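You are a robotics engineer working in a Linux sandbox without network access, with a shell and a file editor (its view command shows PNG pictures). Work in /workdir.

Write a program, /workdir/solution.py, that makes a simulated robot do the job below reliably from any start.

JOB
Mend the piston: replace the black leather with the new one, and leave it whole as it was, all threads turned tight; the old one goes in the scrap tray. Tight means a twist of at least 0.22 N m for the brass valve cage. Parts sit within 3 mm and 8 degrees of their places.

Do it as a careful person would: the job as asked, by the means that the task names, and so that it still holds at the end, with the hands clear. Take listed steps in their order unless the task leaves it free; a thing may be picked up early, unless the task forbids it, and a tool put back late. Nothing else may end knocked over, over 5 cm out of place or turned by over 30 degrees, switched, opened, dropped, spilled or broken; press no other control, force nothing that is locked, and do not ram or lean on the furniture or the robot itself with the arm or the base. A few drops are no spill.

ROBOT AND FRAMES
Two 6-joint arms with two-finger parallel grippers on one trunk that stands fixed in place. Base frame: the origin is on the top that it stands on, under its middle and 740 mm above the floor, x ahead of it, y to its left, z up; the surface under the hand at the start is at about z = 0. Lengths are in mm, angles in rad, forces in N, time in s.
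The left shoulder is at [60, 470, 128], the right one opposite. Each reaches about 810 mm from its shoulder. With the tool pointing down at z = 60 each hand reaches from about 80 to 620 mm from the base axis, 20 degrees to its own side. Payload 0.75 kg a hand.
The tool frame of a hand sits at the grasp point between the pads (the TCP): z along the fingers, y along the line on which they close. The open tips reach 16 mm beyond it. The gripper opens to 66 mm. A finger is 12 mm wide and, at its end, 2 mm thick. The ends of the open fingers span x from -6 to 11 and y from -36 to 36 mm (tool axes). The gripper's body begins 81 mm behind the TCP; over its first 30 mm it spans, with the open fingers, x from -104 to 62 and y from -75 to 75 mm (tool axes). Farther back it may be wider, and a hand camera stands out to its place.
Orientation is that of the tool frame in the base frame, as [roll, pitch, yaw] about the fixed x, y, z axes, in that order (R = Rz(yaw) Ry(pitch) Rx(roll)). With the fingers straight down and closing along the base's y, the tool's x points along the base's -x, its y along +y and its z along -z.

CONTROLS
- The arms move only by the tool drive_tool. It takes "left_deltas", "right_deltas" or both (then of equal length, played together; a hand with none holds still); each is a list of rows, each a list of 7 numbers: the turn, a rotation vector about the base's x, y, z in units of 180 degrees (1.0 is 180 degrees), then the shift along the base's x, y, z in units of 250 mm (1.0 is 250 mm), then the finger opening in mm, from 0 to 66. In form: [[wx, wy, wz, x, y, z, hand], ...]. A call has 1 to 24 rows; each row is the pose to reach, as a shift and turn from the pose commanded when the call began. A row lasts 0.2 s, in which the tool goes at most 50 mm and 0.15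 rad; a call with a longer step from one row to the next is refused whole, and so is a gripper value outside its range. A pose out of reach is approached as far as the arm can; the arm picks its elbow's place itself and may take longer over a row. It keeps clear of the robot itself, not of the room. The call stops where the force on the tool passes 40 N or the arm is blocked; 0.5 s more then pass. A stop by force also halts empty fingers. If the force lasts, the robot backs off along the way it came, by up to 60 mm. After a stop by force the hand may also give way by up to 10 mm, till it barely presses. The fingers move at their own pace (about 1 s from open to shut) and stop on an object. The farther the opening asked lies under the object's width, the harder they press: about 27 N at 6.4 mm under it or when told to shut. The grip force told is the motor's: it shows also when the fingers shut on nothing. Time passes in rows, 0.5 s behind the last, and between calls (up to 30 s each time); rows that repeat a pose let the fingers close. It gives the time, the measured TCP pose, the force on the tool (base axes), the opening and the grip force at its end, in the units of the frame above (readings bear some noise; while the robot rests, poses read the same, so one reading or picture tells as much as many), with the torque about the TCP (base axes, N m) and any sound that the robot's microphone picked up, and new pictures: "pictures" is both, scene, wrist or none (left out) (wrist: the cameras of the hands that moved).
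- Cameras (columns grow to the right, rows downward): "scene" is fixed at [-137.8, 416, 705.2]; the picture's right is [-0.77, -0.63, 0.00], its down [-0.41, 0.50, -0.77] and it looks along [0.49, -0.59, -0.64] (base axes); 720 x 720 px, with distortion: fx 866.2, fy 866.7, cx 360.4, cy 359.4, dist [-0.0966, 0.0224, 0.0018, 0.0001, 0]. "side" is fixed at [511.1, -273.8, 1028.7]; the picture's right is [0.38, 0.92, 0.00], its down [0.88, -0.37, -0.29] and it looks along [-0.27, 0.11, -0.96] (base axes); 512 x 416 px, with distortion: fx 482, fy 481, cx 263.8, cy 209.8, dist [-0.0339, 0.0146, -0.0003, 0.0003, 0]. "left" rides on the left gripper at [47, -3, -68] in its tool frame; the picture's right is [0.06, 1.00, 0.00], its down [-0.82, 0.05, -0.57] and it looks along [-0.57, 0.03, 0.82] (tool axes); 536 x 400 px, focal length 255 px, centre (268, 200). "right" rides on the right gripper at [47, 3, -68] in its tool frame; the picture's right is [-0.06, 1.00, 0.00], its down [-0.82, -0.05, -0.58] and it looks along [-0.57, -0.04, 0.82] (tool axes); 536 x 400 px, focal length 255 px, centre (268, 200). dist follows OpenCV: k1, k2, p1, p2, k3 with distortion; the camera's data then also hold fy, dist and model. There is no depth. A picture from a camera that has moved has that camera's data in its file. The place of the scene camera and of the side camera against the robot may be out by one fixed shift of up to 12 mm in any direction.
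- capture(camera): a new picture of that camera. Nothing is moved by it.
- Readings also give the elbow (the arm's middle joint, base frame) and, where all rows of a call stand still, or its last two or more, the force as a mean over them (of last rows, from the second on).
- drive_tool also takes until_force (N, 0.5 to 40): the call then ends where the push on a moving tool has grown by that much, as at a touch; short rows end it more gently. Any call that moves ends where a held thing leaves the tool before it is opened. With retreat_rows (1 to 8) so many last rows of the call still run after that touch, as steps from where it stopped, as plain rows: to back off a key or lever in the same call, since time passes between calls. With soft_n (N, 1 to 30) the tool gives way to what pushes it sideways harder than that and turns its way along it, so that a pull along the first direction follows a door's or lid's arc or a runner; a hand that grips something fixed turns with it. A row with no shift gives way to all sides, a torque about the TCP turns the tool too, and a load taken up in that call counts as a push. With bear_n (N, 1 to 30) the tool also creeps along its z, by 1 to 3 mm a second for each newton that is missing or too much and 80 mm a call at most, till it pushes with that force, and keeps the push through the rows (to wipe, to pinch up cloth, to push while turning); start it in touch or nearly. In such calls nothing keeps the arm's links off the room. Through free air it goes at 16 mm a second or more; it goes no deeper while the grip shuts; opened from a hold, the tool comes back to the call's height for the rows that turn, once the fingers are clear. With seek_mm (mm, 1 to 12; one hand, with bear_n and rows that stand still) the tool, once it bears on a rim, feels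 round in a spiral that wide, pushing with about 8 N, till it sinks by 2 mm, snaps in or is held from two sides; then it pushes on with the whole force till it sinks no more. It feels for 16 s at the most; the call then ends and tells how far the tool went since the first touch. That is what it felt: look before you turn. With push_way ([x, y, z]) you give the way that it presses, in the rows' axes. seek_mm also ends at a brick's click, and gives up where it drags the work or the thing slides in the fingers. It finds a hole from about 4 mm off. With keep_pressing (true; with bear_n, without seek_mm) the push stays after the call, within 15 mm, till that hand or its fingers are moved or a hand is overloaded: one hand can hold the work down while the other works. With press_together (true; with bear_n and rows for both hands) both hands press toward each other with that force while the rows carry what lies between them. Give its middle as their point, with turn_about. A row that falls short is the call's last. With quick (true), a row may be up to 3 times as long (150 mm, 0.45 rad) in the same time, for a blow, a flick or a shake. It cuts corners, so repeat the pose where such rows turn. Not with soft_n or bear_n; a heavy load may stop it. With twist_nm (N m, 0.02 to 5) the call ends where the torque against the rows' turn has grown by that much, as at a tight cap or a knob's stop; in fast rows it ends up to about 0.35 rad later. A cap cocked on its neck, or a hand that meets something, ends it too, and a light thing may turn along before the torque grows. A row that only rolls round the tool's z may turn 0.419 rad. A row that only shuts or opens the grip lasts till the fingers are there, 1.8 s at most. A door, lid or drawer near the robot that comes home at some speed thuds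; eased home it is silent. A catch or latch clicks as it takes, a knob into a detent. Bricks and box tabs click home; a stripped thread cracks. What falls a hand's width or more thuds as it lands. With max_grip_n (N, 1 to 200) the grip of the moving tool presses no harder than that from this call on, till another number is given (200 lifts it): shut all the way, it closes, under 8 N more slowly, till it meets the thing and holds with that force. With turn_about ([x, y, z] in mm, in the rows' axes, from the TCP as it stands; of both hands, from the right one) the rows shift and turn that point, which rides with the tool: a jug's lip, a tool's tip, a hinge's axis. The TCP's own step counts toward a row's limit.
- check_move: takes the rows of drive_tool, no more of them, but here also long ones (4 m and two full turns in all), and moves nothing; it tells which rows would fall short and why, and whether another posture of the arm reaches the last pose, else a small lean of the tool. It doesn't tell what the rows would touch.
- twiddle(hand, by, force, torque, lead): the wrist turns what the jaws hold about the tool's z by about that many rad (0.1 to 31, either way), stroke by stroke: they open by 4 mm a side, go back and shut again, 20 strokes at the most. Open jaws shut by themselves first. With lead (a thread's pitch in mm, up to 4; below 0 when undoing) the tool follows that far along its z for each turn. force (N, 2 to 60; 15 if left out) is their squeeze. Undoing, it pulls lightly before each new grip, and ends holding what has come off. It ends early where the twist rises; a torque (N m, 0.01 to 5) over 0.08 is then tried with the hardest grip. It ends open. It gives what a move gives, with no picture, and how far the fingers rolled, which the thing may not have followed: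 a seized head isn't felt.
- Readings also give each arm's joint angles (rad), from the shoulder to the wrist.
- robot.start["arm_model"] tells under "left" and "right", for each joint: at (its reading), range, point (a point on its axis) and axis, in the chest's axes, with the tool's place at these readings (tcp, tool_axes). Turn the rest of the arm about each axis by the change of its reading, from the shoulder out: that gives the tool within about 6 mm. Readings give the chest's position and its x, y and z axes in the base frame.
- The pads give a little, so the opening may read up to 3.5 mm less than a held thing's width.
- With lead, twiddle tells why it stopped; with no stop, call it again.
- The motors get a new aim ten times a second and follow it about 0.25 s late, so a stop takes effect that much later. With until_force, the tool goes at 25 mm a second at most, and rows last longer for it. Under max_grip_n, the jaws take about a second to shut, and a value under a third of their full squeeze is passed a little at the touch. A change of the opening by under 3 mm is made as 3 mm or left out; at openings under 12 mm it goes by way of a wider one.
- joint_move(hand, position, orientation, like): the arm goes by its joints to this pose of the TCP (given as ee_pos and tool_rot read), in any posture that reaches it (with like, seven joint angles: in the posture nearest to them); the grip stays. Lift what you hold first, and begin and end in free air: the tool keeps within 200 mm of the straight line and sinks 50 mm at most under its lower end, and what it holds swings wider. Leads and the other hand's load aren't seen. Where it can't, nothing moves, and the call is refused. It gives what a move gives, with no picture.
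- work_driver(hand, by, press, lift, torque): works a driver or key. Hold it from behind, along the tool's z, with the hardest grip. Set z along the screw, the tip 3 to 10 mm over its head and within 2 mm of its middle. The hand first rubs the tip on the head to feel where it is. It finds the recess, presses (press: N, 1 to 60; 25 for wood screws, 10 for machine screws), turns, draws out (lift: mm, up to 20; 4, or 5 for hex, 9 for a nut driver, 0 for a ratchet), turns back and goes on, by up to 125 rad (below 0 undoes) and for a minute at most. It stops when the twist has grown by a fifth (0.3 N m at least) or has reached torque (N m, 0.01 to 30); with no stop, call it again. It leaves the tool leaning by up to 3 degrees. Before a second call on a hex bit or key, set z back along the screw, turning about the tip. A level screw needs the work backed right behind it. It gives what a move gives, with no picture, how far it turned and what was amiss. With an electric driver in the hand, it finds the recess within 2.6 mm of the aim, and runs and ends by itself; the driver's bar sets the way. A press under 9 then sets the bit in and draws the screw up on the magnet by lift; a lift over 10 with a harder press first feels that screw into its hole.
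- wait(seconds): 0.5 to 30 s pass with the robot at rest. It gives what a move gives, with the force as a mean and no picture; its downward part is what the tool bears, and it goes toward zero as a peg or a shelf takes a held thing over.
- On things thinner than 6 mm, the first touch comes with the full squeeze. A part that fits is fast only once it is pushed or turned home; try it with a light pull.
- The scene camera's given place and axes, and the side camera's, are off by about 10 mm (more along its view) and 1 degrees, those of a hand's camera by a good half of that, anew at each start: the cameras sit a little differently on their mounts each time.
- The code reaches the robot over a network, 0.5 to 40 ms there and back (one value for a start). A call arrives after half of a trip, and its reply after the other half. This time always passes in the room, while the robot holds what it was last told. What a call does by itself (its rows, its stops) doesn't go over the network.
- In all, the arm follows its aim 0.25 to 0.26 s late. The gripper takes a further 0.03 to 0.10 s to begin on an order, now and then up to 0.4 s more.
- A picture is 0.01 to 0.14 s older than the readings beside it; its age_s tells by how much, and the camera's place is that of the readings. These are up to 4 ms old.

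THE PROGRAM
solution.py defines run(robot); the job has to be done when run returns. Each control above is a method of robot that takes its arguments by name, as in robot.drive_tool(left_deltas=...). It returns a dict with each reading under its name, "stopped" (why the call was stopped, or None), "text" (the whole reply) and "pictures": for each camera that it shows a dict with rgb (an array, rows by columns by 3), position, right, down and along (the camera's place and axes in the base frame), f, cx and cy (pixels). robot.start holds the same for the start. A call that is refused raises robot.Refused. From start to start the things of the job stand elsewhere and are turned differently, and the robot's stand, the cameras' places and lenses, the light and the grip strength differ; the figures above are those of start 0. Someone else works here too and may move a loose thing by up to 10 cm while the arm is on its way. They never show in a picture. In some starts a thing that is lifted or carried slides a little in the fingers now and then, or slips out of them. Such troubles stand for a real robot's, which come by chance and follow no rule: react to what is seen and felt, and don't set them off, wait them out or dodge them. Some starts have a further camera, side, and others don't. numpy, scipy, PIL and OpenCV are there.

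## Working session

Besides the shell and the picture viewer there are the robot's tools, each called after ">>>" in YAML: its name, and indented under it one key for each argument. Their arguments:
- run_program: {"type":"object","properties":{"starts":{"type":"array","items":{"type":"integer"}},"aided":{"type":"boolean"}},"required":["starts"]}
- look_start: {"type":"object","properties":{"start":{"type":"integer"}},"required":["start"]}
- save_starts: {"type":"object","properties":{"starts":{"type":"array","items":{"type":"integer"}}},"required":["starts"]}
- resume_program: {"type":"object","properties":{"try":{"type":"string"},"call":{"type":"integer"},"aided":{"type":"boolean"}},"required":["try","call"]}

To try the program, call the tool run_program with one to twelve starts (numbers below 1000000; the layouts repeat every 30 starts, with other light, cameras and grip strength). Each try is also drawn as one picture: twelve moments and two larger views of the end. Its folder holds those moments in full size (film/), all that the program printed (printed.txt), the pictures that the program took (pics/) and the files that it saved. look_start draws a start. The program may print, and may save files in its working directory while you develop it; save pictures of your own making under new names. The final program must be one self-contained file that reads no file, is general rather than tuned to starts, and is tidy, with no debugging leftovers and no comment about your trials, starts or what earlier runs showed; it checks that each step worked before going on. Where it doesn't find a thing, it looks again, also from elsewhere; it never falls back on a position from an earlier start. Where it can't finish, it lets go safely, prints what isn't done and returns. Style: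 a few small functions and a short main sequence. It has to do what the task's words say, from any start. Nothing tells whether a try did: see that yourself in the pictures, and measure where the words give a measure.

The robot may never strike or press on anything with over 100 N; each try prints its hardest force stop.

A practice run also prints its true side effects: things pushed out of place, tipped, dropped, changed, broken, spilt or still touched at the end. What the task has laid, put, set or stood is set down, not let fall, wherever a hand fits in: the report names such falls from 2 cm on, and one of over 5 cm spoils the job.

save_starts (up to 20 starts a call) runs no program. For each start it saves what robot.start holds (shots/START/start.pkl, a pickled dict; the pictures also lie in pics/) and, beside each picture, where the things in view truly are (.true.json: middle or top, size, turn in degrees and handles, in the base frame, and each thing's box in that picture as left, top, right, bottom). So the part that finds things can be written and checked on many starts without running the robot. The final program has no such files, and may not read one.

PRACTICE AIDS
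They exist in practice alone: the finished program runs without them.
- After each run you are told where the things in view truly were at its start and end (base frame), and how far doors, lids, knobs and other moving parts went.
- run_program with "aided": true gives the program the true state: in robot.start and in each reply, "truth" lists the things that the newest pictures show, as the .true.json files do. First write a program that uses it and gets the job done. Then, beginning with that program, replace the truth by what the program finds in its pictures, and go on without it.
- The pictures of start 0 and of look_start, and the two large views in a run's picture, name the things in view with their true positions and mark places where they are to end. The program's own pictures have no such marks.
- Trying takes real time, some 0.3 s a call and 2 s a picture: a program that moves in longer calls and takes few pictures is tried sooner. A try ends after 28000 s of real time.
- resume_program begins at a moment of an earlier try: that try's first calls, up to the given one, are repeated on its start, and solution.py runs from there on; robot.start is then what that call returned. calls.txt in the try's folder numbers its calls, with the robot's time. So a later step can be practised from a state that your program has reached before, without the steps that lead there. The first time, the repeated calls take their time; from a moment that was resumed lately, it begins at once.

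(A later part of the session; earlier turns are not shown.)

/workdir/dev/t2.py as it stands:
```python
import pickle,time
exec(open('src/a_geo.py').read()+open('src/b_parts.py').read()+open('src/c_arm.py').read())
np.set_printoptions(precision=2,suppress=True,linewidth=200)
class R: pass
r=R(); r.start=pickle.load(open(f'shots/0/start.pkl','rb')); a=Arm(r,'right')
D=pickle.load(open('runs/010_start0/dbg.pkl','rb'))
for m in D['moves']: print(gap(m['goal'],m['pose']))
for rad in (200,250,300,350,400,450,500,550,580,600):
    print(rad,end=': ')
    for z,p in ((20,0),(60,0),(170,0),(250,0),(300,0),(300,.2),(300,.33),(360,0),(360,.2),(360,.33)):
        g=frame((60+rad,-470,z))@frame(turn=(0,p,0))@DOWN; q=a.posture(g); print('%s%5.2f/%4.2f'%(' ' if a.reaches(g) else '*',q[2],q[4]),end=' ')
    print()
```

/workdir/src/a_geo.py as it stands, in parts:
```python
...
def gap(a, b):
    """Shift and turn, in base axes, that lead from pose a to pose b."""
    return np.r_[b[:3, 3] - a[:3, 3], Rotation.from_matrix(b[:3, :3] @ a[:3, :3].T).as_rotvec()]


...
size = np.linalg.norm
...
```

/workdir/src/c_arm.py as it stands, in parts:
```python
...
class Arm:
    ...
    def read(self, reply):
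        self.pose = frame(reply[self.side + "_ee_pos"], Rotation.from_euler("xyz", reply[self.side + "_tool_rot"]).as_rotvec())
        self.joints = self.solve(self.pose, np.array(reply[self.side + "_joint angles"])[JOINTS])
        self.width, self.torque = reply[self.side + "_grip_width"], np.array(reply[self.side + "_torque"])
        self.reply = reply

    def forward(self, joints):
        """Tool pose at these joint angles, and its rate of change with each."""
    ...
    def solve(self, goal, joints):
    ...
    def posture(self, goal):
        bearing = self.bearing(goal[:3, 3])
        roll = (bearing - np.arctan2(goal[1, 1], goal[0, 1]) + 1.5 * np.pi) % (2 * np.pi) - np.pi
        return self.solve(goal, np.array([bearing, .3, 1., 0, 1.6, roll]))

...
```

```bash
cd /workdir; head -32 runs/011_start0/printed.txt | cut -c1-220; cat > dev/mv.py <<'E'
import sys,pickle,glob; sys.path.insert(0,'src')
from a_geo import *
np.set_printoptions(precision=1,suppress=True,linewidth=220)
D=pickle.load(open(glob.glob(f'runs/{sys.argv[1]}/dbg.pkl')[0],'rb')); t0,t1=float(sys.argv[2]),float(sys.argv[3]); names=sys.argv[4:]
for m in D['moves']:
    if t0<=m['t']<=t1:
        g=gap(m['goal'],m['pose']); s=gap(m['start'],m['goal'])
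        print('%.0f %s z%.1f step %.1f/%.1f miss'%(m['t'],m['who'][:22],m['pose'][2,3],size(s[:3]),np.degrees(size(s[3:]))),g[:3],np.degrees(g[3:]),'F',np.array(m['F']).round(),'Tz %.2f w%.1f'%(m['T'][2],m['w']),[(t['centre'],t['tilt'],t['yaw']) for t in m['truth'] or [] if 'centre' in t and any(n in t['name'] for n in names)] or '')
if not names:
  for v in D['views']: print(v['n'],[(t['centre'],t['tilt']) for t in v['truth'] or [] if 'cage' in t['name']],end='; ')
E
python3 dev/mv.py 011_start0 315 410
```

```text
survey  call 0 t=0
  [1] calibrate<survey<run m=0.93 [ 3.6 -3.5  4.6] tilt[0.1 0. ] yaw 0.4 0.9s
  [2] calibrate<survey<run m=0.98 [-3.4  3.3 -0.6] tilt[-0.2  0.7] yaw 0.4 0.9s
  [3] find_tray<survey<run m=0.91 [348.9 114.3  -9.7] tilt[-0.3 -1.4] yaw 78.6 4.5s
  [4] spot<survey<run m=0.70 [ 160.7 -174.9   -4. ] tilt[-0.4  0.8] yaw -0.0 0.1s
[ 304.4 -129.3   -0.8] tilt[-1.1  0.4] yaw -1.8 [ 160.7 -174.9   -4. ] tilt[-0.4  0.8] yaw -0.0 [348.9 114.3  -9.7] tilt[-0.3 -1.4] yaw 78.6 468 {'left': array([0.35, 4.86], dtype=float32), 'right': array([0.27, 4.75], d
unscrew  call 10 t=25
  [5] see_piston<unscrew<run m=0.72 [ 297.6 -123.5   -0.6] tilt[-0.8  0.8] yaw -1.9 0.5s
  [6] see_piston<unscrew<run m=0.84 [ 296.2 -123.     0.3] tilt[-0.4  0.6] yaw -1.7 0.4s
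  [7] see_cage<grip_cage<unscrew m=0.80 [ 295.9 -121.4   72.2] tilt[0.  0.4] yaw -61.6 0.4s
  -> grip_cage 71.84346786473527
  [8] see_cage<grip_cage<unscrew m=0.77 [ 295.8 -121.3   73.1] tilt[-0.   0.3] yaw -62.7 0.4s
  -> grip_cage 72.81589637771656
  [9] see_cage<grip_cage<unscrew m=0.78 [ 295.7 -121.5   74.6] tilt[0.1 0.3] yaw -63.4 0.4s
  -> grip_cage 74.25326331774713
  [10] see_cage<grip_cage<unscrew m=0.76 [ 295.8 -121.2   75.1] tilt[0.1 0.6] yaw -5.0 0.3s
  -> grip_cage 74.82416965052938
  [11] see_cage<grip_cage<unscrew m=0.78 [ 295.2 -121.7   76.3] tilt[0.2 0.6] yaw -6.8 0.4s
  -> grip_cage 76.01896750375138
  [12] see_cage<grip_cage<unscrew m=0.77 [ 295.  -122.2   77.3] tilt[0.2 0.7] yaw -6.6 0.3s
  -> grip_cage 77.0135889818007
  [13] see_cage<grip_cage<unscrew m=0.78 [ 295.4 -122.    78.1] tilt[0.2 0.6] yaw -7.1 0.3s
  -> grip_cage 77.82574959151844
  [14] see_cage<grip_cage<unscrew m=0.77 [ 295.1 -121.8   79.2] tilt[0.3 0.6] yaw -8.0 0.4s
  -> grip_cage 78.90066679088679
  [15] see_cage<grip_cage<unscrew m=0.81 [ 295.2 -121.8   80.3] tilt[0.1 0.7] yaw -9.2 0.4s
  -> grip_cage 80.03040209996641
  [16] see_cage<grip_cage<unscrew m=0.80 [ 295.6 -121.7   80.2] tilt[0.2 0.6] yaw -10.2 0.3s
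  -> grip_cage 79.90380441904674
  STOP turn_cage<unscrew<run stopped in row 21 (right hand): the held thing left the tool; the commanded pose is now the measured one [ 302.1 -126.4  171.7] tilt[0.7 0.6] yaw 74.2
  [17] see_cage<grip_cage<unscrew m=0.79 [ 295.7 -121.8   80.4] tilt[0.1 0.5] yaw -9.8 0.4s
  -> grip_cage 80.03440334605604
319 turn_cage<unscrew<run z171.7 step 0.5/90.0 miss [ 5.8 -6.7  1.1] [-0.3  0.9 -5.2] F [1. 2. 2.] Tz 0.00 w0.0 
324 turn_cage<unscrew<run z182.1 step 0.5/90.0 miss [ 3.9 -2.3  9.9] [ 0.6  1.1 -0.6] F [-5. -8. -6.] Tz -0.02 w0.0 
335 settle<grip_cage<unscr z179.0 step 16.7/180.0 miss [ 0.  -1.5  4.8] [-1.1 -0.3  0.3] F [3. 4. 3.] Tz -0.02 w51.8 
336 settle<grip_cage<unscr z175.1 step 5.0/1.2 miss [-0.2  0.7  0.9] [-0.   0.  -0.1] F [6. 8. 4.] Tz -0.01 w51.8 
338 settle<grip_cage<unscr z168.9 step 4.7/6.9 miss [-0.3  0.6 -1.4] [ 0.1 -0.1 -0.4] F [ 6. 10.  4.] Tz -0.01 w51.8 
339 settle<grip_cage<unscr z176.6 step 1.6/0.4 miss [0.  0.8 6.3] [ 0.  -0.   0.1] F [-4. -5. -6.] Tz -0.04 w51.8 
340 settle<grip_cage<unscr z172.9 step 6.3/0.1 miss [0.8 1.1 2.6] [ 0.3 -0.1 -0.1] F [5. 8. 4.] Tz 0.02 w51.8 
341 settle<grip_cage<unscr z170.0 step 2.9/0.3 miss [ 0.6 -0.1 -0.3] [ 0.  -0.2 -0.2] F [5. 8. 4.] Tz -0.01 w51.8 
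342 settle<grip_cage<unscr z170.9 step 0.7/0.3 miss [-0.6  0.4  0.6] [0.2 0.2 0.3] F [-2. -4. -6.] Tz -0.02 w51.8 
343 settle<grip_cage<unscr z166.2 step 0.9/0.4 miss [-0.7 -1.1 -4.1] [-0.8  0.4  0. ] F [1. 1. 5.] Tz 0.00 w51.8 
344 settle<grip_cage<unscr z168.2 step 4.3/0.9 miss [ 0.7  0.8 -2.1] [-0.2  0.2  0. ] F [-1.  0. -6.] Tz 0.01 w51.8 
346 draw_off<unscrew<run z173.1 step 8.0/0.0 miss [-0.  -0.9 -3.5] [-0.5  0.3 -0. ] F [ -1.  -2. -11.] Tz 0.00 w30.8 
347 draw_off<unscrew<run z182.1 step 11.5/0.6 miss [ 0.4 -0.3 -2.5] [-0.5  0.3 -0. ] F [  1.   0. -10.] Tz 0.01 w30.8 
348 draw_off<unscrew<run z190.9 step 10.5/0.6 miss [ 0.1  0.1 -1.7] [-0.2  0.  -0.1] F [  3.   2. -11.] Tz 0.03 w30.8 
349 draw_off<unscrew<run z201.2 step 9.7/0.3 miss [-0.6  1.3  0.6] [ 0.1 -0.2  0.1] F [  2.   2. -12.] Tz -0.02 w30.8 
350 draw_off<unscrew<run z209.3 step 7.5/0.3 miss [-1.1 -0.4  0.7] [ 0.  -0.1  0.1] F [  0.   0. -11.] Tz -0.06 w30.8 
352 draw_off<unscrew<run z217.3 step 7.4/0.1 miss [-0.1 -0.2  0.7] [ 0.4 -0.1  0.1] F [ -6.  -9. -10.] Tz -0.02 w30.8 
353 draw_off<unscrew<run z227.4 step 7.3/0.4 miss [0.  0.8 2.8] [ 0.1 -0.2  0.2] F [ -8. -12. -12.] Tz 0.03 w30.8 
354 travel<set_down<park z240.7 step 12.6/0.0 miss [-0.3  0.4  0.7] [0. 0. 0.] F [ -7. -12. -10.] Tz 0.06 w30.8 
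357 travel<set_down<park z243.2 step 158.9/24.8 miss [-1.3  0.5  3.2] [ 1.1 -0.9  0.1] F [11.  8.  1.] Tz 0.01 w30.8 
359 settle<travel<set_down z116.0 step 127.5/1.4 miss [-3.3 -0.9  0.3] [ 0.1 -0.1 -0.3] F [1. 0. 2.] Tz 0.01 w30.8 
360 settle<travel<set_down z113.9 step 3.4/0.3 miss [-1.3 -0.8 -1.8] [-0.1  0.4  0.2] F [-10.  -6.  -7.] Tz -0.02 w30.8 
361 settle<travel<set_down z116.5 step 2.3/0.4 miss [ 0.3 -0.8  0.8] [-0.3  0.  -0.1] F [  2.   1. -12.] Tz -0.01 w30.8 
363 settle<set_down<park z102.4 step 14.0/1.2 miss [-1.7 -0.5 -0.5] [ 0.1  0.4 -0.1] F [0. 1. 1.] Tz 0.00 w30.8 
364 settle<set_down<park z101.7 step 1.8/0.4 miss [-0.3 -0.6 -1.2] [-0.2 -0.1 -0.1] F [-9. -6. -6.] Tz -0.04 w30.8 
364 slide<set_down<park z100.5 step 1.3/0.2 miss [-0.4 -0.6 -0.1] [-0.4  0.1  0. ] F [1. 1. 2.] Tz -0.01 w30.8 
365 slide<set_down<park z97.5 step 2.3/0.4 miss [ 0.   0.2 -0.7] [0.2 0.2 0.5] F [-0.  0.  2.] Tz 0.05 w30.8 
366 slide<set_down<park z95.5 step 1.6/0.5 miss [-0.1 -0.  -0.4] [ 0.  -0.2 -0.1] F [2. 0. 2.] Tz 0.00 w30.8 
367 slide<set_down<park z93.1 step 1.9/0.2 miss [-0.1 -0.2 -0.5] [-0.1  0.  -0.1] F [0. 1. 1.] Tz -0.01 w30.8 
368 slide<set_down<park z91.6 step 1.8/0.2 miss [0.1 0.1 0.3] [-0.2  0.  -0.1] F [ 0. -1.  2.] Tz 0.01 w30.8 
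369 slide<set_down<park z89.5 step 2.6/0.3 miss [-0.9  0.9  0.5] [ 0.3  0.1 -0.1] F [3. 2. 0.] Tz 0.02 w30.8 
370 slide<set_down<park z88.2 step 3.1/0.3 miss [0.1 0.  1.5] [ 0.1 -0.2  0.3] F [3. 3. 5.] Tz -0.07 w30.8 
371 slide<set_down<park z88.0 step 3.8/0.4 miss [0.6 0.4 3.6] [ 0.1 -0.6  0.3] F [ 0.  2. 15.] Tz -0.11 w30.8 
372 set_down<park<run z88.0 step 0.0/0.0 miss [0. 0. 0.] [-0.1 -0.  -0. ] F [-2. -1.  6.] Tz -0.02 w30.8 
375 set_down<park<run z127.3 step 35.0/0.0 miss [ 2.1 -0.5  4.3] [ 0.2 -1.   0.1] F [ 0.  0. -8.] Tz -0.03 w66.0 
376 travel<see_piston<take z167.3 step 38.7/0.0 miss [0.5 0.3 1.3] [-0.  -0.1  0.4] F [ 1.  0. -8.] Tz 0.02 w66.0 
378 travel<see_piston<take z159.3 step 156.9/5.8 miss [ 0.1  1.7 -6.7] [-0.7  0.5  0.1] F [ -7. -10.  -5.] Tz 0.02 w66.0 
379 settle<travel<see_pist z151.3 step 9.2/0.8 miss [0.7 0.1 1. ] [-0.2 -0.1 -0.2] F [ 8. 13.  3.] Tz 0.01 w66.0 
381 settle<take_off<run z113.0 step 36.4/0.4 miss [ 0.2 -2.3 -1.9] [-0.2  0.  -0.1] F [1. 1. 4.] Tz 0.00 w66.0 
382 settle<take_off<run z117.6 step 3.0/0.2 miss [0.4 0.9 2.7] [-0.  -0.1  0.3] F [ -6. -10.  -3.] Tz 0.02 w66.0 
383 settle<take_off<run z115.2 step 2.8/0.3 miss [0.4 1.  0.3] [ 0.  -0.1 -0.1] F [1. 2. 5.] Tz 0.00 w66.0 
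384 settle<take_off<run z116.3 step 1.1/0.1 miss [-0.  -0.2  1.4] [ 0.2 -0.2 -0.1] F [ 9. 12.  1.] Tz 0.00 w66.0 
385 settle<take_off<run z116.3 step 1.4/0.3 miss [-0.   0.2  1.4] [ 0.2 -0.2  0. ] F [-7. -9. -2.] Tz -0.02 w66.0 
386 settle<take_off<run z114.9 step 1.4/0.2 miss [ 0.3  0.3 -0. ] [0.  0.2 0.5] F [-5. -7. -1.] Tz 0.01 w66.0 
387 settle<take_off<run z115.0 step 0.4/0.6 miss [ 0.3 -0.5  0.1] [-0.  -0.4  0. ] F [ 9. 11. -0.] Tz -0.02 w66.0 
388 slide<take_off<run z102.4 step 12.6/0.4 miss [ 0.  -0.3 -0. ] [ 0.1 -0.  -0.1] F [1. 3. 4.] Tz 0.03 w66.0 
390 slide<take_off<run z89.7 step 12.5/0.1 miss [ 0.6 -0.3 -0.2] [ 0.1 -0.  -0.1] F [2. 2. 4.] Tz 0.01 w66.0 
391 settle<take_off<run z89.4 step 0.7/0.1 miss [ 0.1 -0.1 -0.5] [-0.3  0.3 -0.1] F [ -6. -10.  -2.] Tz -0.01 w66.0 
392 settle<take_off<run z90.4 step 0.5/0.4 miss [1.4 1.2 0.5] [ 0.2 -0.3 -0.1] F [ 8. 12. -0.] Tz -0.05 w66.0 
393 settle<take_off<run z90.1 step 1.9/0.4 miss [-0.6 -0.   0.2] [ 0.1 -0.2  0. ] F [ 7. 12. -1.] Tz 0.01 w66.0 
394 settle<take_off<run z87.9 step 0.7/0.2 miss [-1.   0.2 -2. ] [-0.2  0.2  0. ] F [ -7. -10.  -2.] Tz 0.03 w66.0 
395 settle<take_off<run z90.6 step 2.3/0.3 miss [1.4 1.5 0.7] [-0.  -0.4  0.1] F [ 0.  1. -6.] Tz -0.03 w66.0 
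396 settle<take_off<run z92.3 step 2.1/0.4 miss [1.6 1.3 2.4] [ 0.4 -0.3  0.1] F [ 8. 14.  0.] Tz 0.05 w66.0 
396 settle<take_off<run z88.5 step 3.1/0.5 miss [-0.9 -0.9 -1.4] [-0.3  0.3  0.1] F [0. 0. 4.] Tz 0.04 w66.0 
399 draw_off<take_off<run z98.0 step 9.7/0.0 miss [0.3 1.5 0.6] [ 0.3  0.1 -0. ] F [ 1.  0. -7.] Tz 0.02 w54.5 
400 draw_off<take_off<run z106.9 step 9.2/0.3 miss [-0.4  0.8 -0.2] [ 0.3  0.1 -0. ] F [ 0.  0. -8.] Tz 0.00 w54.5 
402 draw_off<take_off<run z117.6 step 10.0/0.3 miss [0.1 0.2 0.8] [ 0.1 -0.1 -0. ] F [-1.  0. -7.] Tz -0.03 w54.5 
403 draw_off<take_off<run z126.5 step 9.0/0.2 miss [-0.   0.1 -0.1] [-0.2  0.1  0. ] F [-0.  1. -7.] Tz 0.01 w54.5 
404 draw_off<take_off<run z135.3 step 9.8/0.2 miss [ 0.   0.2 -1. ] [-0.2  0.1  0. ] F [ 0. -1. -6.] Tz 0.01 w54.5 
405 draw_off<take_off<run z146.9 step 10.7/0.2 miss [0.6 0.9 0.9] [-0.2  0.1  0. ] F [-0.  1. -8.] Tz -0.05 w54.5 
406 draw_off<take_off<run z155.7 step 8.8/0.2 miss [-0.1 -0.9  0. ] [ 0.1 -0.4 -0. ] F [ 1.  0. -7.] Tz 0.00 w54.5 
408 travel<set_down<park z171.6 step 15.3/0.0 miss [0.4 0.5 0.6] [ 0.  -0.1 -0. ] F [ 1.  0. -7.] Tz -0.01 w54.5 
3 [([295.0, -120.0, 116.0], 0)]; 4 [([295.0, -120.0, 116.0], 0)]; 4 [([295.0, -120.0, 116.0], 0)]; 5 [([295.0, -120.0, 116.0], 0)]; 5 [([295.0, -120.0, 116.0], 0)]; 6 [([295.0, -120.0, 116.0], 0)]; 7 [([295.0, -120.0, 116.0], 0)]; 8 [([295.0, -120.0, 117.0], 0)]; 9 [([295.0, -120.0, 118.0], 0)]; 10 [([295.0, -120.0, 119.0], 0)]; 11 [([295.0, -120.0, 120.0], 0)]; 12 [([294.0, -120.0, 121.0], 0)]; 13 [([294.0, -120.0, 122.0], 0)]; 14 [([295.0, -120.0, 123.0], 0)]; 15 [([294.0, -120.0, 124.0], 0)]; 16 [([295.0, -120.0, 124.0], 0)]; 17 [([295.0, -120.0, 124.0], 0)]; 18 [([339.0, -271.0, 73.0], 1)]; 19 [([339.0, -271.0, 45.0], 0)]; 20 [([339.0, -271.0, 45.0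], 0)]; 21 [([234.0, -227.0, 22.0], 92)]; 22 [([234.0, -227.0, 22.0], 92)]; 23 [([234.0, -227.0, 22.0], 92)]; 24 [([234.0, -227.0, 22.0], 92)]; 25 [([234.0, -227.0, 22.0], 92)]; 26 [([234.0, -227.0, 22.0], 92)]; 27 [([234.0, -227.0, 22.0], 92)]; 
```

View /workdir/runs/011_start0/film.png

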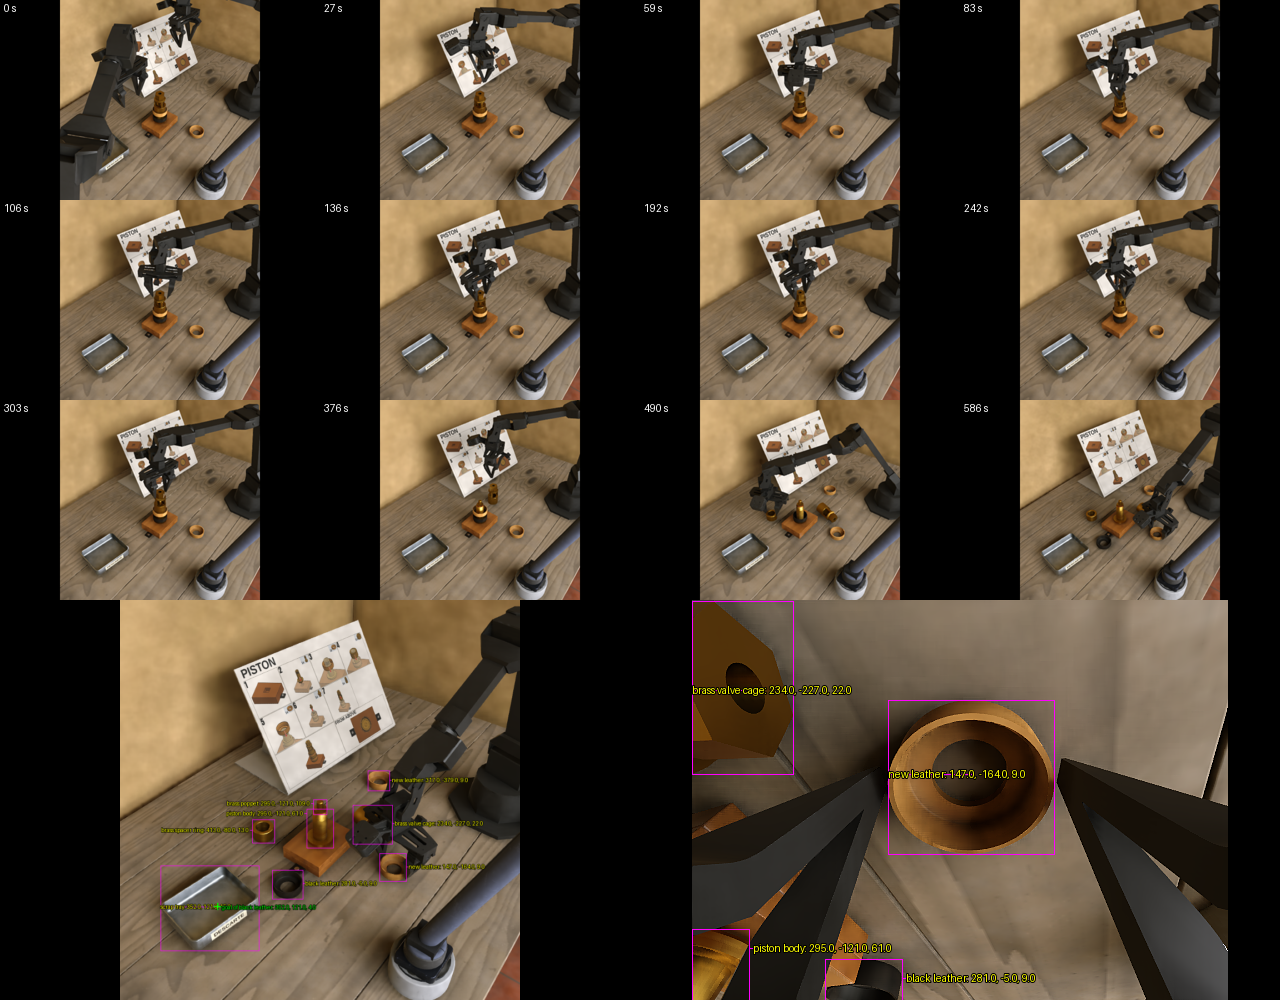

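```bash
cd /workdir; python3 dev/mv.py 011_start0 408 440 cage | cut -c1-170; cat > dev/t3.py <<'E'
exec(open('dev/t2.py').read().split("D=pickle")[0])
D=pickle.load(open('runs/011_start0/dbg.pkl','rb'))
np.set_printoptions(precision=0,suppress=True,linewidth=200,floatmode='fixed')
prev=None
for m in D['moves']:
    if m['side']!='right': continue
    q0,qg,q=(a.posture(m[k]) for k in('start','goal','pose'))
    if prev is not None and (330<m['t']<346 or 380<m['t']<398):
        e=qg+prev['sag']+m['way']*prev['fr']-q
        print('%.0f'%m['t'],'want',(qg-q0)[:5]*1e3,'got',(q-q0)[:5]*1e3,'e',e[:5]*1e3,'fr',m['fr'][:5]*1e3)
    prev=m
E
python3 dev/t3.py
```

```text
408 travel<set_down<park z171.6 step 15.3/0.0 miss [0.4 0.5 0.6] [ 0.  -0.1 -0. ] F [ 1.  0. -7.] Tz -0.01 w54.5 [([339.0, -271.0, 45.0], 0, 107.0)]
412 travel<set_down<park z175.7 step 257.5/48.2 miss [-0.4  0.2  4.7] [ 1.7 -0.5 -0. ] F [9. 3. 1.] Tz 0.00 w54.5 [([339.0, -271.0, 45.0], 0, 107.0)]
414 settle<travel<set_down z46.1 step 128.1/1.8 miss [-3.1  0.6 -1.5] [0.1 0.5 0.4] F [ 1. -0.  5.] Tz -0.03 w54.5 [([339.0, -271.0, 45.0], 0, 107.0)]
415 settle<travel<set_down z46.4 step 3.5/0.7 miss [ 0.2 -0.3 -1.2] [ 0.   0.2 -0. ] F [-9. -2. -1.] Tz -0.03 w54.5 [([339.0, -271.0, 45.0], 0, 107.0)]
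417 settle<set_down<park z34.2 step 12.4/0.7 miss [-3.1 -0.7 -0.3] [-0.  -0.  -0.2] F [3. 1. 6.] Tz -0.05 w54.5 [([339.0, -271.0, 45.0], 0, 107.0)]
418 settle<set_down<park z33.0 step 3.2/0.2 miss [-2.6 -0.8 -1.5] [-0.3  0.7 -0.2] F [-8. -4. -0.] Tz 0.02 w54.5 [([339.0, -271.0, 45.0], 0, 107.0)]
419 settle<set_down<park z37.9 step 3.1/0.8 miss [2.  1.6 3.4] [ 0.4 -0.8  0.2] F [ 2.  1. -5.] Tz 0.00 w54.5 [([339.0, -271.0, 45.0], 0, 107.0)]
420 settle<set_down<park z35.0 step 4.3/0.9 miss [ 0.6 -1.   0.5] [-0.2 -0.1 -0.3] F [2. 1. 4.] Tz -0.04 w54.5 [([339.0, -271.0, 45.0], 0, 107.0)]
421 slide<set_down<park z31.5 step 3.0/0.4 miss [ 0.6  0.4 -0.7] [-0.1 -0.3 -0.1] F [2. 0. 4.] Tz 0.01 w54.5 [([339.0, -271.0, 45.0], 0, 107.0)]
422 slide<set_down<park z29.2 step 1.8/0.3 miss [-0.9  0.3 -0.7] [ 0.2  0.3 -0. ] F [0. 1. 4.] Tz 0.05 w54.5 [([339.0, -271.0, 45.0], 0, 107.0)]
423 slide<set_down<park z27.8 step 1.8/0.3 miss [-0.4 -0.9  0.2] [-0.3  0.3 -0.1] F [0. 0. 5.] Tz -0.05 w54.5 [([339.0, -271.0, 45.0], 0, 107.0)]
424 slide<set_down<park z25.5 step 2.7/0.4 miss [ 0.9 -0.2  0.2] [-0.2 -0.2  0.1] F [2. 0. 4.] Tz 0.06 w54.5 [([339.0, -271.0, 45.0], 0, 107.0)]
425 slide<set_down<park z23.4 step 2.7/0.3 miss [ 0.7 -0.2  0.4] [ 0.3 -0.2  0.3] F [2. 2. 3.] Tz 0.04 w54.5 [([339.0, -271.0, 45.0], 0, 107.0)]
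426 slide<set_down<park z20.6 step 2.8/0.5 miss [-0.2 -1.  -0.1] [-0.1 -0.3 -0.3] F [ 2. -0.  5.] Tz -0.04 w54.5 [([339.0, -271.0, 45.0], 0, 107.0)]
426 slide<set_down<park z18.9 step 2.5/0.4 miss [0.3 0.2 0.5] [-0.1  0.1 -0.2] F [-7. -4.  8.] Tz 0.07 w54.5 [([339.0, -271.0, 45.0], 0, 107.0)]
427 slide<set_down<park z17.9 step 2.9/0.2 miss [1.3 0.8 1.8] [ 0.2 -0.4 -0.2] F [ 1.  0. 16.] Tz 0.01 w54.5 [([339.0, -271.0, 45.0], 0, 107.0)]
428 slide<set_down<park z16.5 step 4.4/0.4 miss [2.  1.3 2.8] [ 0.2 -0.4  0. ] F [-0.  1. 17.] Tz 0.02 w54.3 [([339.0, -271.0, 45.0], 0, 107.0)]
430 slide<set_down<park z16.4 step 5.6/0.5 miss [2.1 1.5 5. ] [ 0.3 -0.4  0.3] F [-2. -1. 28.] Tz 0.08 w54.3 [([339.0, -271.0, 45.0], 0, 107.0)]
430 set_down<park<run z16.5 step 0.0/0.0 miss [0.  0.  0.1] [ 0.  -0.1  0.1] F [-5. -1.  9.] Tz -0.03 w54.1 [([339.0, -271.0, 45.0], 0, 107.0)]
434 set_down<park<run z50.1 step 35.0/0.0 miss [-0.2  0.2 -1.6] [-0.1  0.1  0.4] F [ 0. -0. -7.] Tz 0.04 w66.0 [([339.0, -271.0, 45.0], 0, 107.0)]
436 travel<see_piston<take z166.4 step 115.9/0.0 miss [ 1.4 -1.2  0.4] [-0.  -0.1 -0.7] F [ 0.  1. -7.] Tz -0.03 w66.0 [([339.0, -271.0, 45.0], 0, 107.0)]
440 travel<see_piston<take z159.5 step 260.3/47.9 miss [-0.2  1.  -6.5] [-1.7 -0.7 -0.4] F [ -6. -10.  -4.] Tz -0.02 w66.0 [([234.0, -227.0, 22.0], 92, 73.0)]
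335 want [ 52.  -6.  35. -37. -42.] got [ 58.  -3.  16. -52. -13.] e [ -7. -17.  19.  19. -24.] fr [ 2. 11. 16.  2. 11.]
336 want [ -5.  -2.  19.  15. -29.] got [ -4.  -1.  14.  15. -25.] e [-11. -19.  24.  23. -28.] fr [ 2. 11. 16.  2. 11.]
338 want [ -1.   0.  15.   0. -16.] got [  0.   1.  19.  -0. -22.] e [-13. -19.  20.  23. -22.] fr [ 2. 11. 16.  2. 11.]
339 want [-1. -1. -4.  0.  7.] got [ -1.  -1. -24.   1.  27.] e [-14. -18.   8.  23. -20.] fr [ 2. 11.  6.  2.  3.]
340 want [ -1.   1.  20.  -0. -20.] got [ -2.   0.  12.   1. -17.] e [-13. -19.  28.  22. -29.] fr [ 2. 11. 10.  2.  4.]
341 want [ 1.  0.  8. -1. -3.] got [ 1.  0. 10. -4. -6.] e [ -8. -19.  27.  21. -26.] fr [ 2. 11. 10.  2.  4.]
342 want [ 0.  0. -1.  2.  3.] got [-0. -1. -2.  7.  4.] e [ -8. -18.   7.  21. -17.] fr [ 2. 11. 10.  2.  4.]
343 want [ 1.  1.  1. -5. -1.] got [ 1.  9.  3. -6.  5.] e [ -9.  -5.  24.  18. -23.] fr [2. 7. 9. 2. 4.]
344 want [-1. -8. -2.  2. -5.] got [-1. -1. -6.  2. -5.] e [ -8. -27.  11.  22. -26.] fr [ 2. 11.  7.  2.  4.]
381 want [  -4.   33.   77.    5. -112.] got [  -7.   31.   87.    4. -117.] e [-10.   7.  12.  17. -15.] fr [ 2. 16. 13.  4.  8.]
382 want [  3.   2. -10.   2.   6.] got [  4.   3. -20.   1.  14.] e [-6.  7. -4. 18. -8.] fr [ 2. 16.  8.  4.  4.]
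383 want [-1. -0.  9.  1. -9.] got [ 0.  2.  5. -1. -8.] e [-11.   5.  16.  20. -16.] fr [ 2. 16. 10.  4.  4.]
384 want [-1. -2.  4.  2. -1.] got [-1. -7.  6.  1. -2.] e [-11. -20.  14.  21. -14.] fr [ 2. 13. 10.  4.  4.]
385 want [-0.  5. -2.  1.  1.] got [ 1.  1. -2. -0.  0.] e [-12.  10.  -7.  22.  -6.] fr [ 2. 15. 10.  4.  4.]
386 want [-1.  4. -0.  1.  1.] got [-2.  6. -4.  4.  4.] e [-10.   8.  -4.  19.  -8.] fr [ 2. 15. 10.  4.  4.]
387 want [ 2. -2.  3. -3. -3.] got [ 3. -5.  8. -9. -7.] e [ -6. -19.  10.  16. -12.] fr [ 2. 14.  8.  2.  3.]
388 want [ -2.  16.  21.   6. -33.] got [ -2.  14.  23.   6. -36.] e [ -9.  10.   7.  19. -10.] fr [ 2. 14.  8.  2.  3.]
390 want [  1.  16.  21.  -1. -35.] got [ -1.  15.  22.  -0. -37.] e [-7. 10.  5. 15. -7.] fr [ 2. 14.  8.  2.  3.]
391 want [ 2.  1. -2. -1.  3.] got [ 1.  5. -7. -0. 10.] e [-5.  6. -6. 14. -9.] fr [ 2. 14.  6.  2.  3.]
392 want [ 1. -5.  5. -1. -8.] got [  0.  -3.   2.  -3. -11.] e [ -5. -20.   9.  17. -12.] fr [ 2. 15.  7.  2.  3.]
393 want [ 0. -1.  4.  2.  3.] got [ 3. -4.  8. -1. -1.] e [ -8. -17.   5.  22.  -2.] fr [ 2. 15.  7.  4.  5.]
394 want [-3.  3. -4.  3.  4.] got [-1.  8. -4.  4.  5.] e [-11.   9. -10.  21.  -3.] fr [ 3. 13.  8.  4.  5.]
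395 want [-2. -5. -0. -1. -1.] got [-0. -1. -8. -7. -0.] e [-13. -20.  -3.  20. -13.] fr [ 3. 14.  8.  2.  5.]
396 want [-2. -3.  7.  6. -1.] got [-3. -6.  2.  5. -2.] e [-12. -17.  10.  25. -11.] fr [ 3. 14. 10.  2.  5.]
396 want [1. 2. 5. 1. 2.] got [1. 4. 7. 2. 4.] e [-6. 10.  7. 23. -5.] fr [ 3. 14. 10.  2.  4.]
```

```bash
cd /workdir; awk '$0 ~ /43[0-9]\.|44[0-2]\./' runs/011_start0/calls.txt | cut -c1-200 | head; cat > dev/t4.py <<'E'
exec(open('dev/t2.py').read().split("D=pickle")[0])
import sys
np.set_printoptions(precision=1,suppress=True,linewidth=200,floatmode='fixed')
D=pickle.load(open('runs/011_start0/dbg.pkl','rb'))
rows=[];prev=None
for m in D['moves']:
    if m['side']!='right': continue
    q0,qg,q=(a.posture(m[k]) for k in('start','goal','pose'))
    if prev is not None and not m['stop'] and not prev['stop']:
        e=qg+prev['sag']+m['way']*prev['fr']-q; T,J=a.forward(q)
        rows.append(dict(e=e,way=m['way'],moved=(q-q0)*m['way']>.002,roll=J[3:].T@T[:3,1],lever=J[2]/400,span=abs(qg-q0).max(),free=m['w']>50 and m['F'][2]<9,w=m['w'],who=m['who']))
    prev=m
for j in range(6):
    R=[r for r in rows if r['moved'][j] and r['free']]
    A=np.array([[1,r['way'][j],r['roll'][j],r['lever'][j]] for r in R]); b=np.array([r['e'][j] for r in R])
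    x=np.linalg.solve(A.T@A+1e-2*np.eye(4),A.T@b); print(j,len(R),x*1e3,'res %.1f'%(1e3*np.std(b-A@x)))
E
python3 dev/t4.py
```

```text
247 430.5 s drive_tool
248 432.2 s drive_tool
249 433.6 s drive_tool
250 435.5 s drive_tool
251 440.0 s drive_tool
252 440.9 s drive_tool
253 441.9 s drive_tool
254 442.6 s drive_tool
0 121 [-4.0  1.7 39.5  0.0] res 5.3
1 152 [35.8 12.4  3.5 41.2] res 4.8
2 180 [-0.6  6.6 -0.1  3.1] res 8.5
3 136 [ 2.3  2.7 15.1 64.3] res 7.2
4 193 [ -6.2   2.3   3.4 -77.1] res 8.6
5 145 [-8.1  3.1  0.0 -0.0] res 8.8
```

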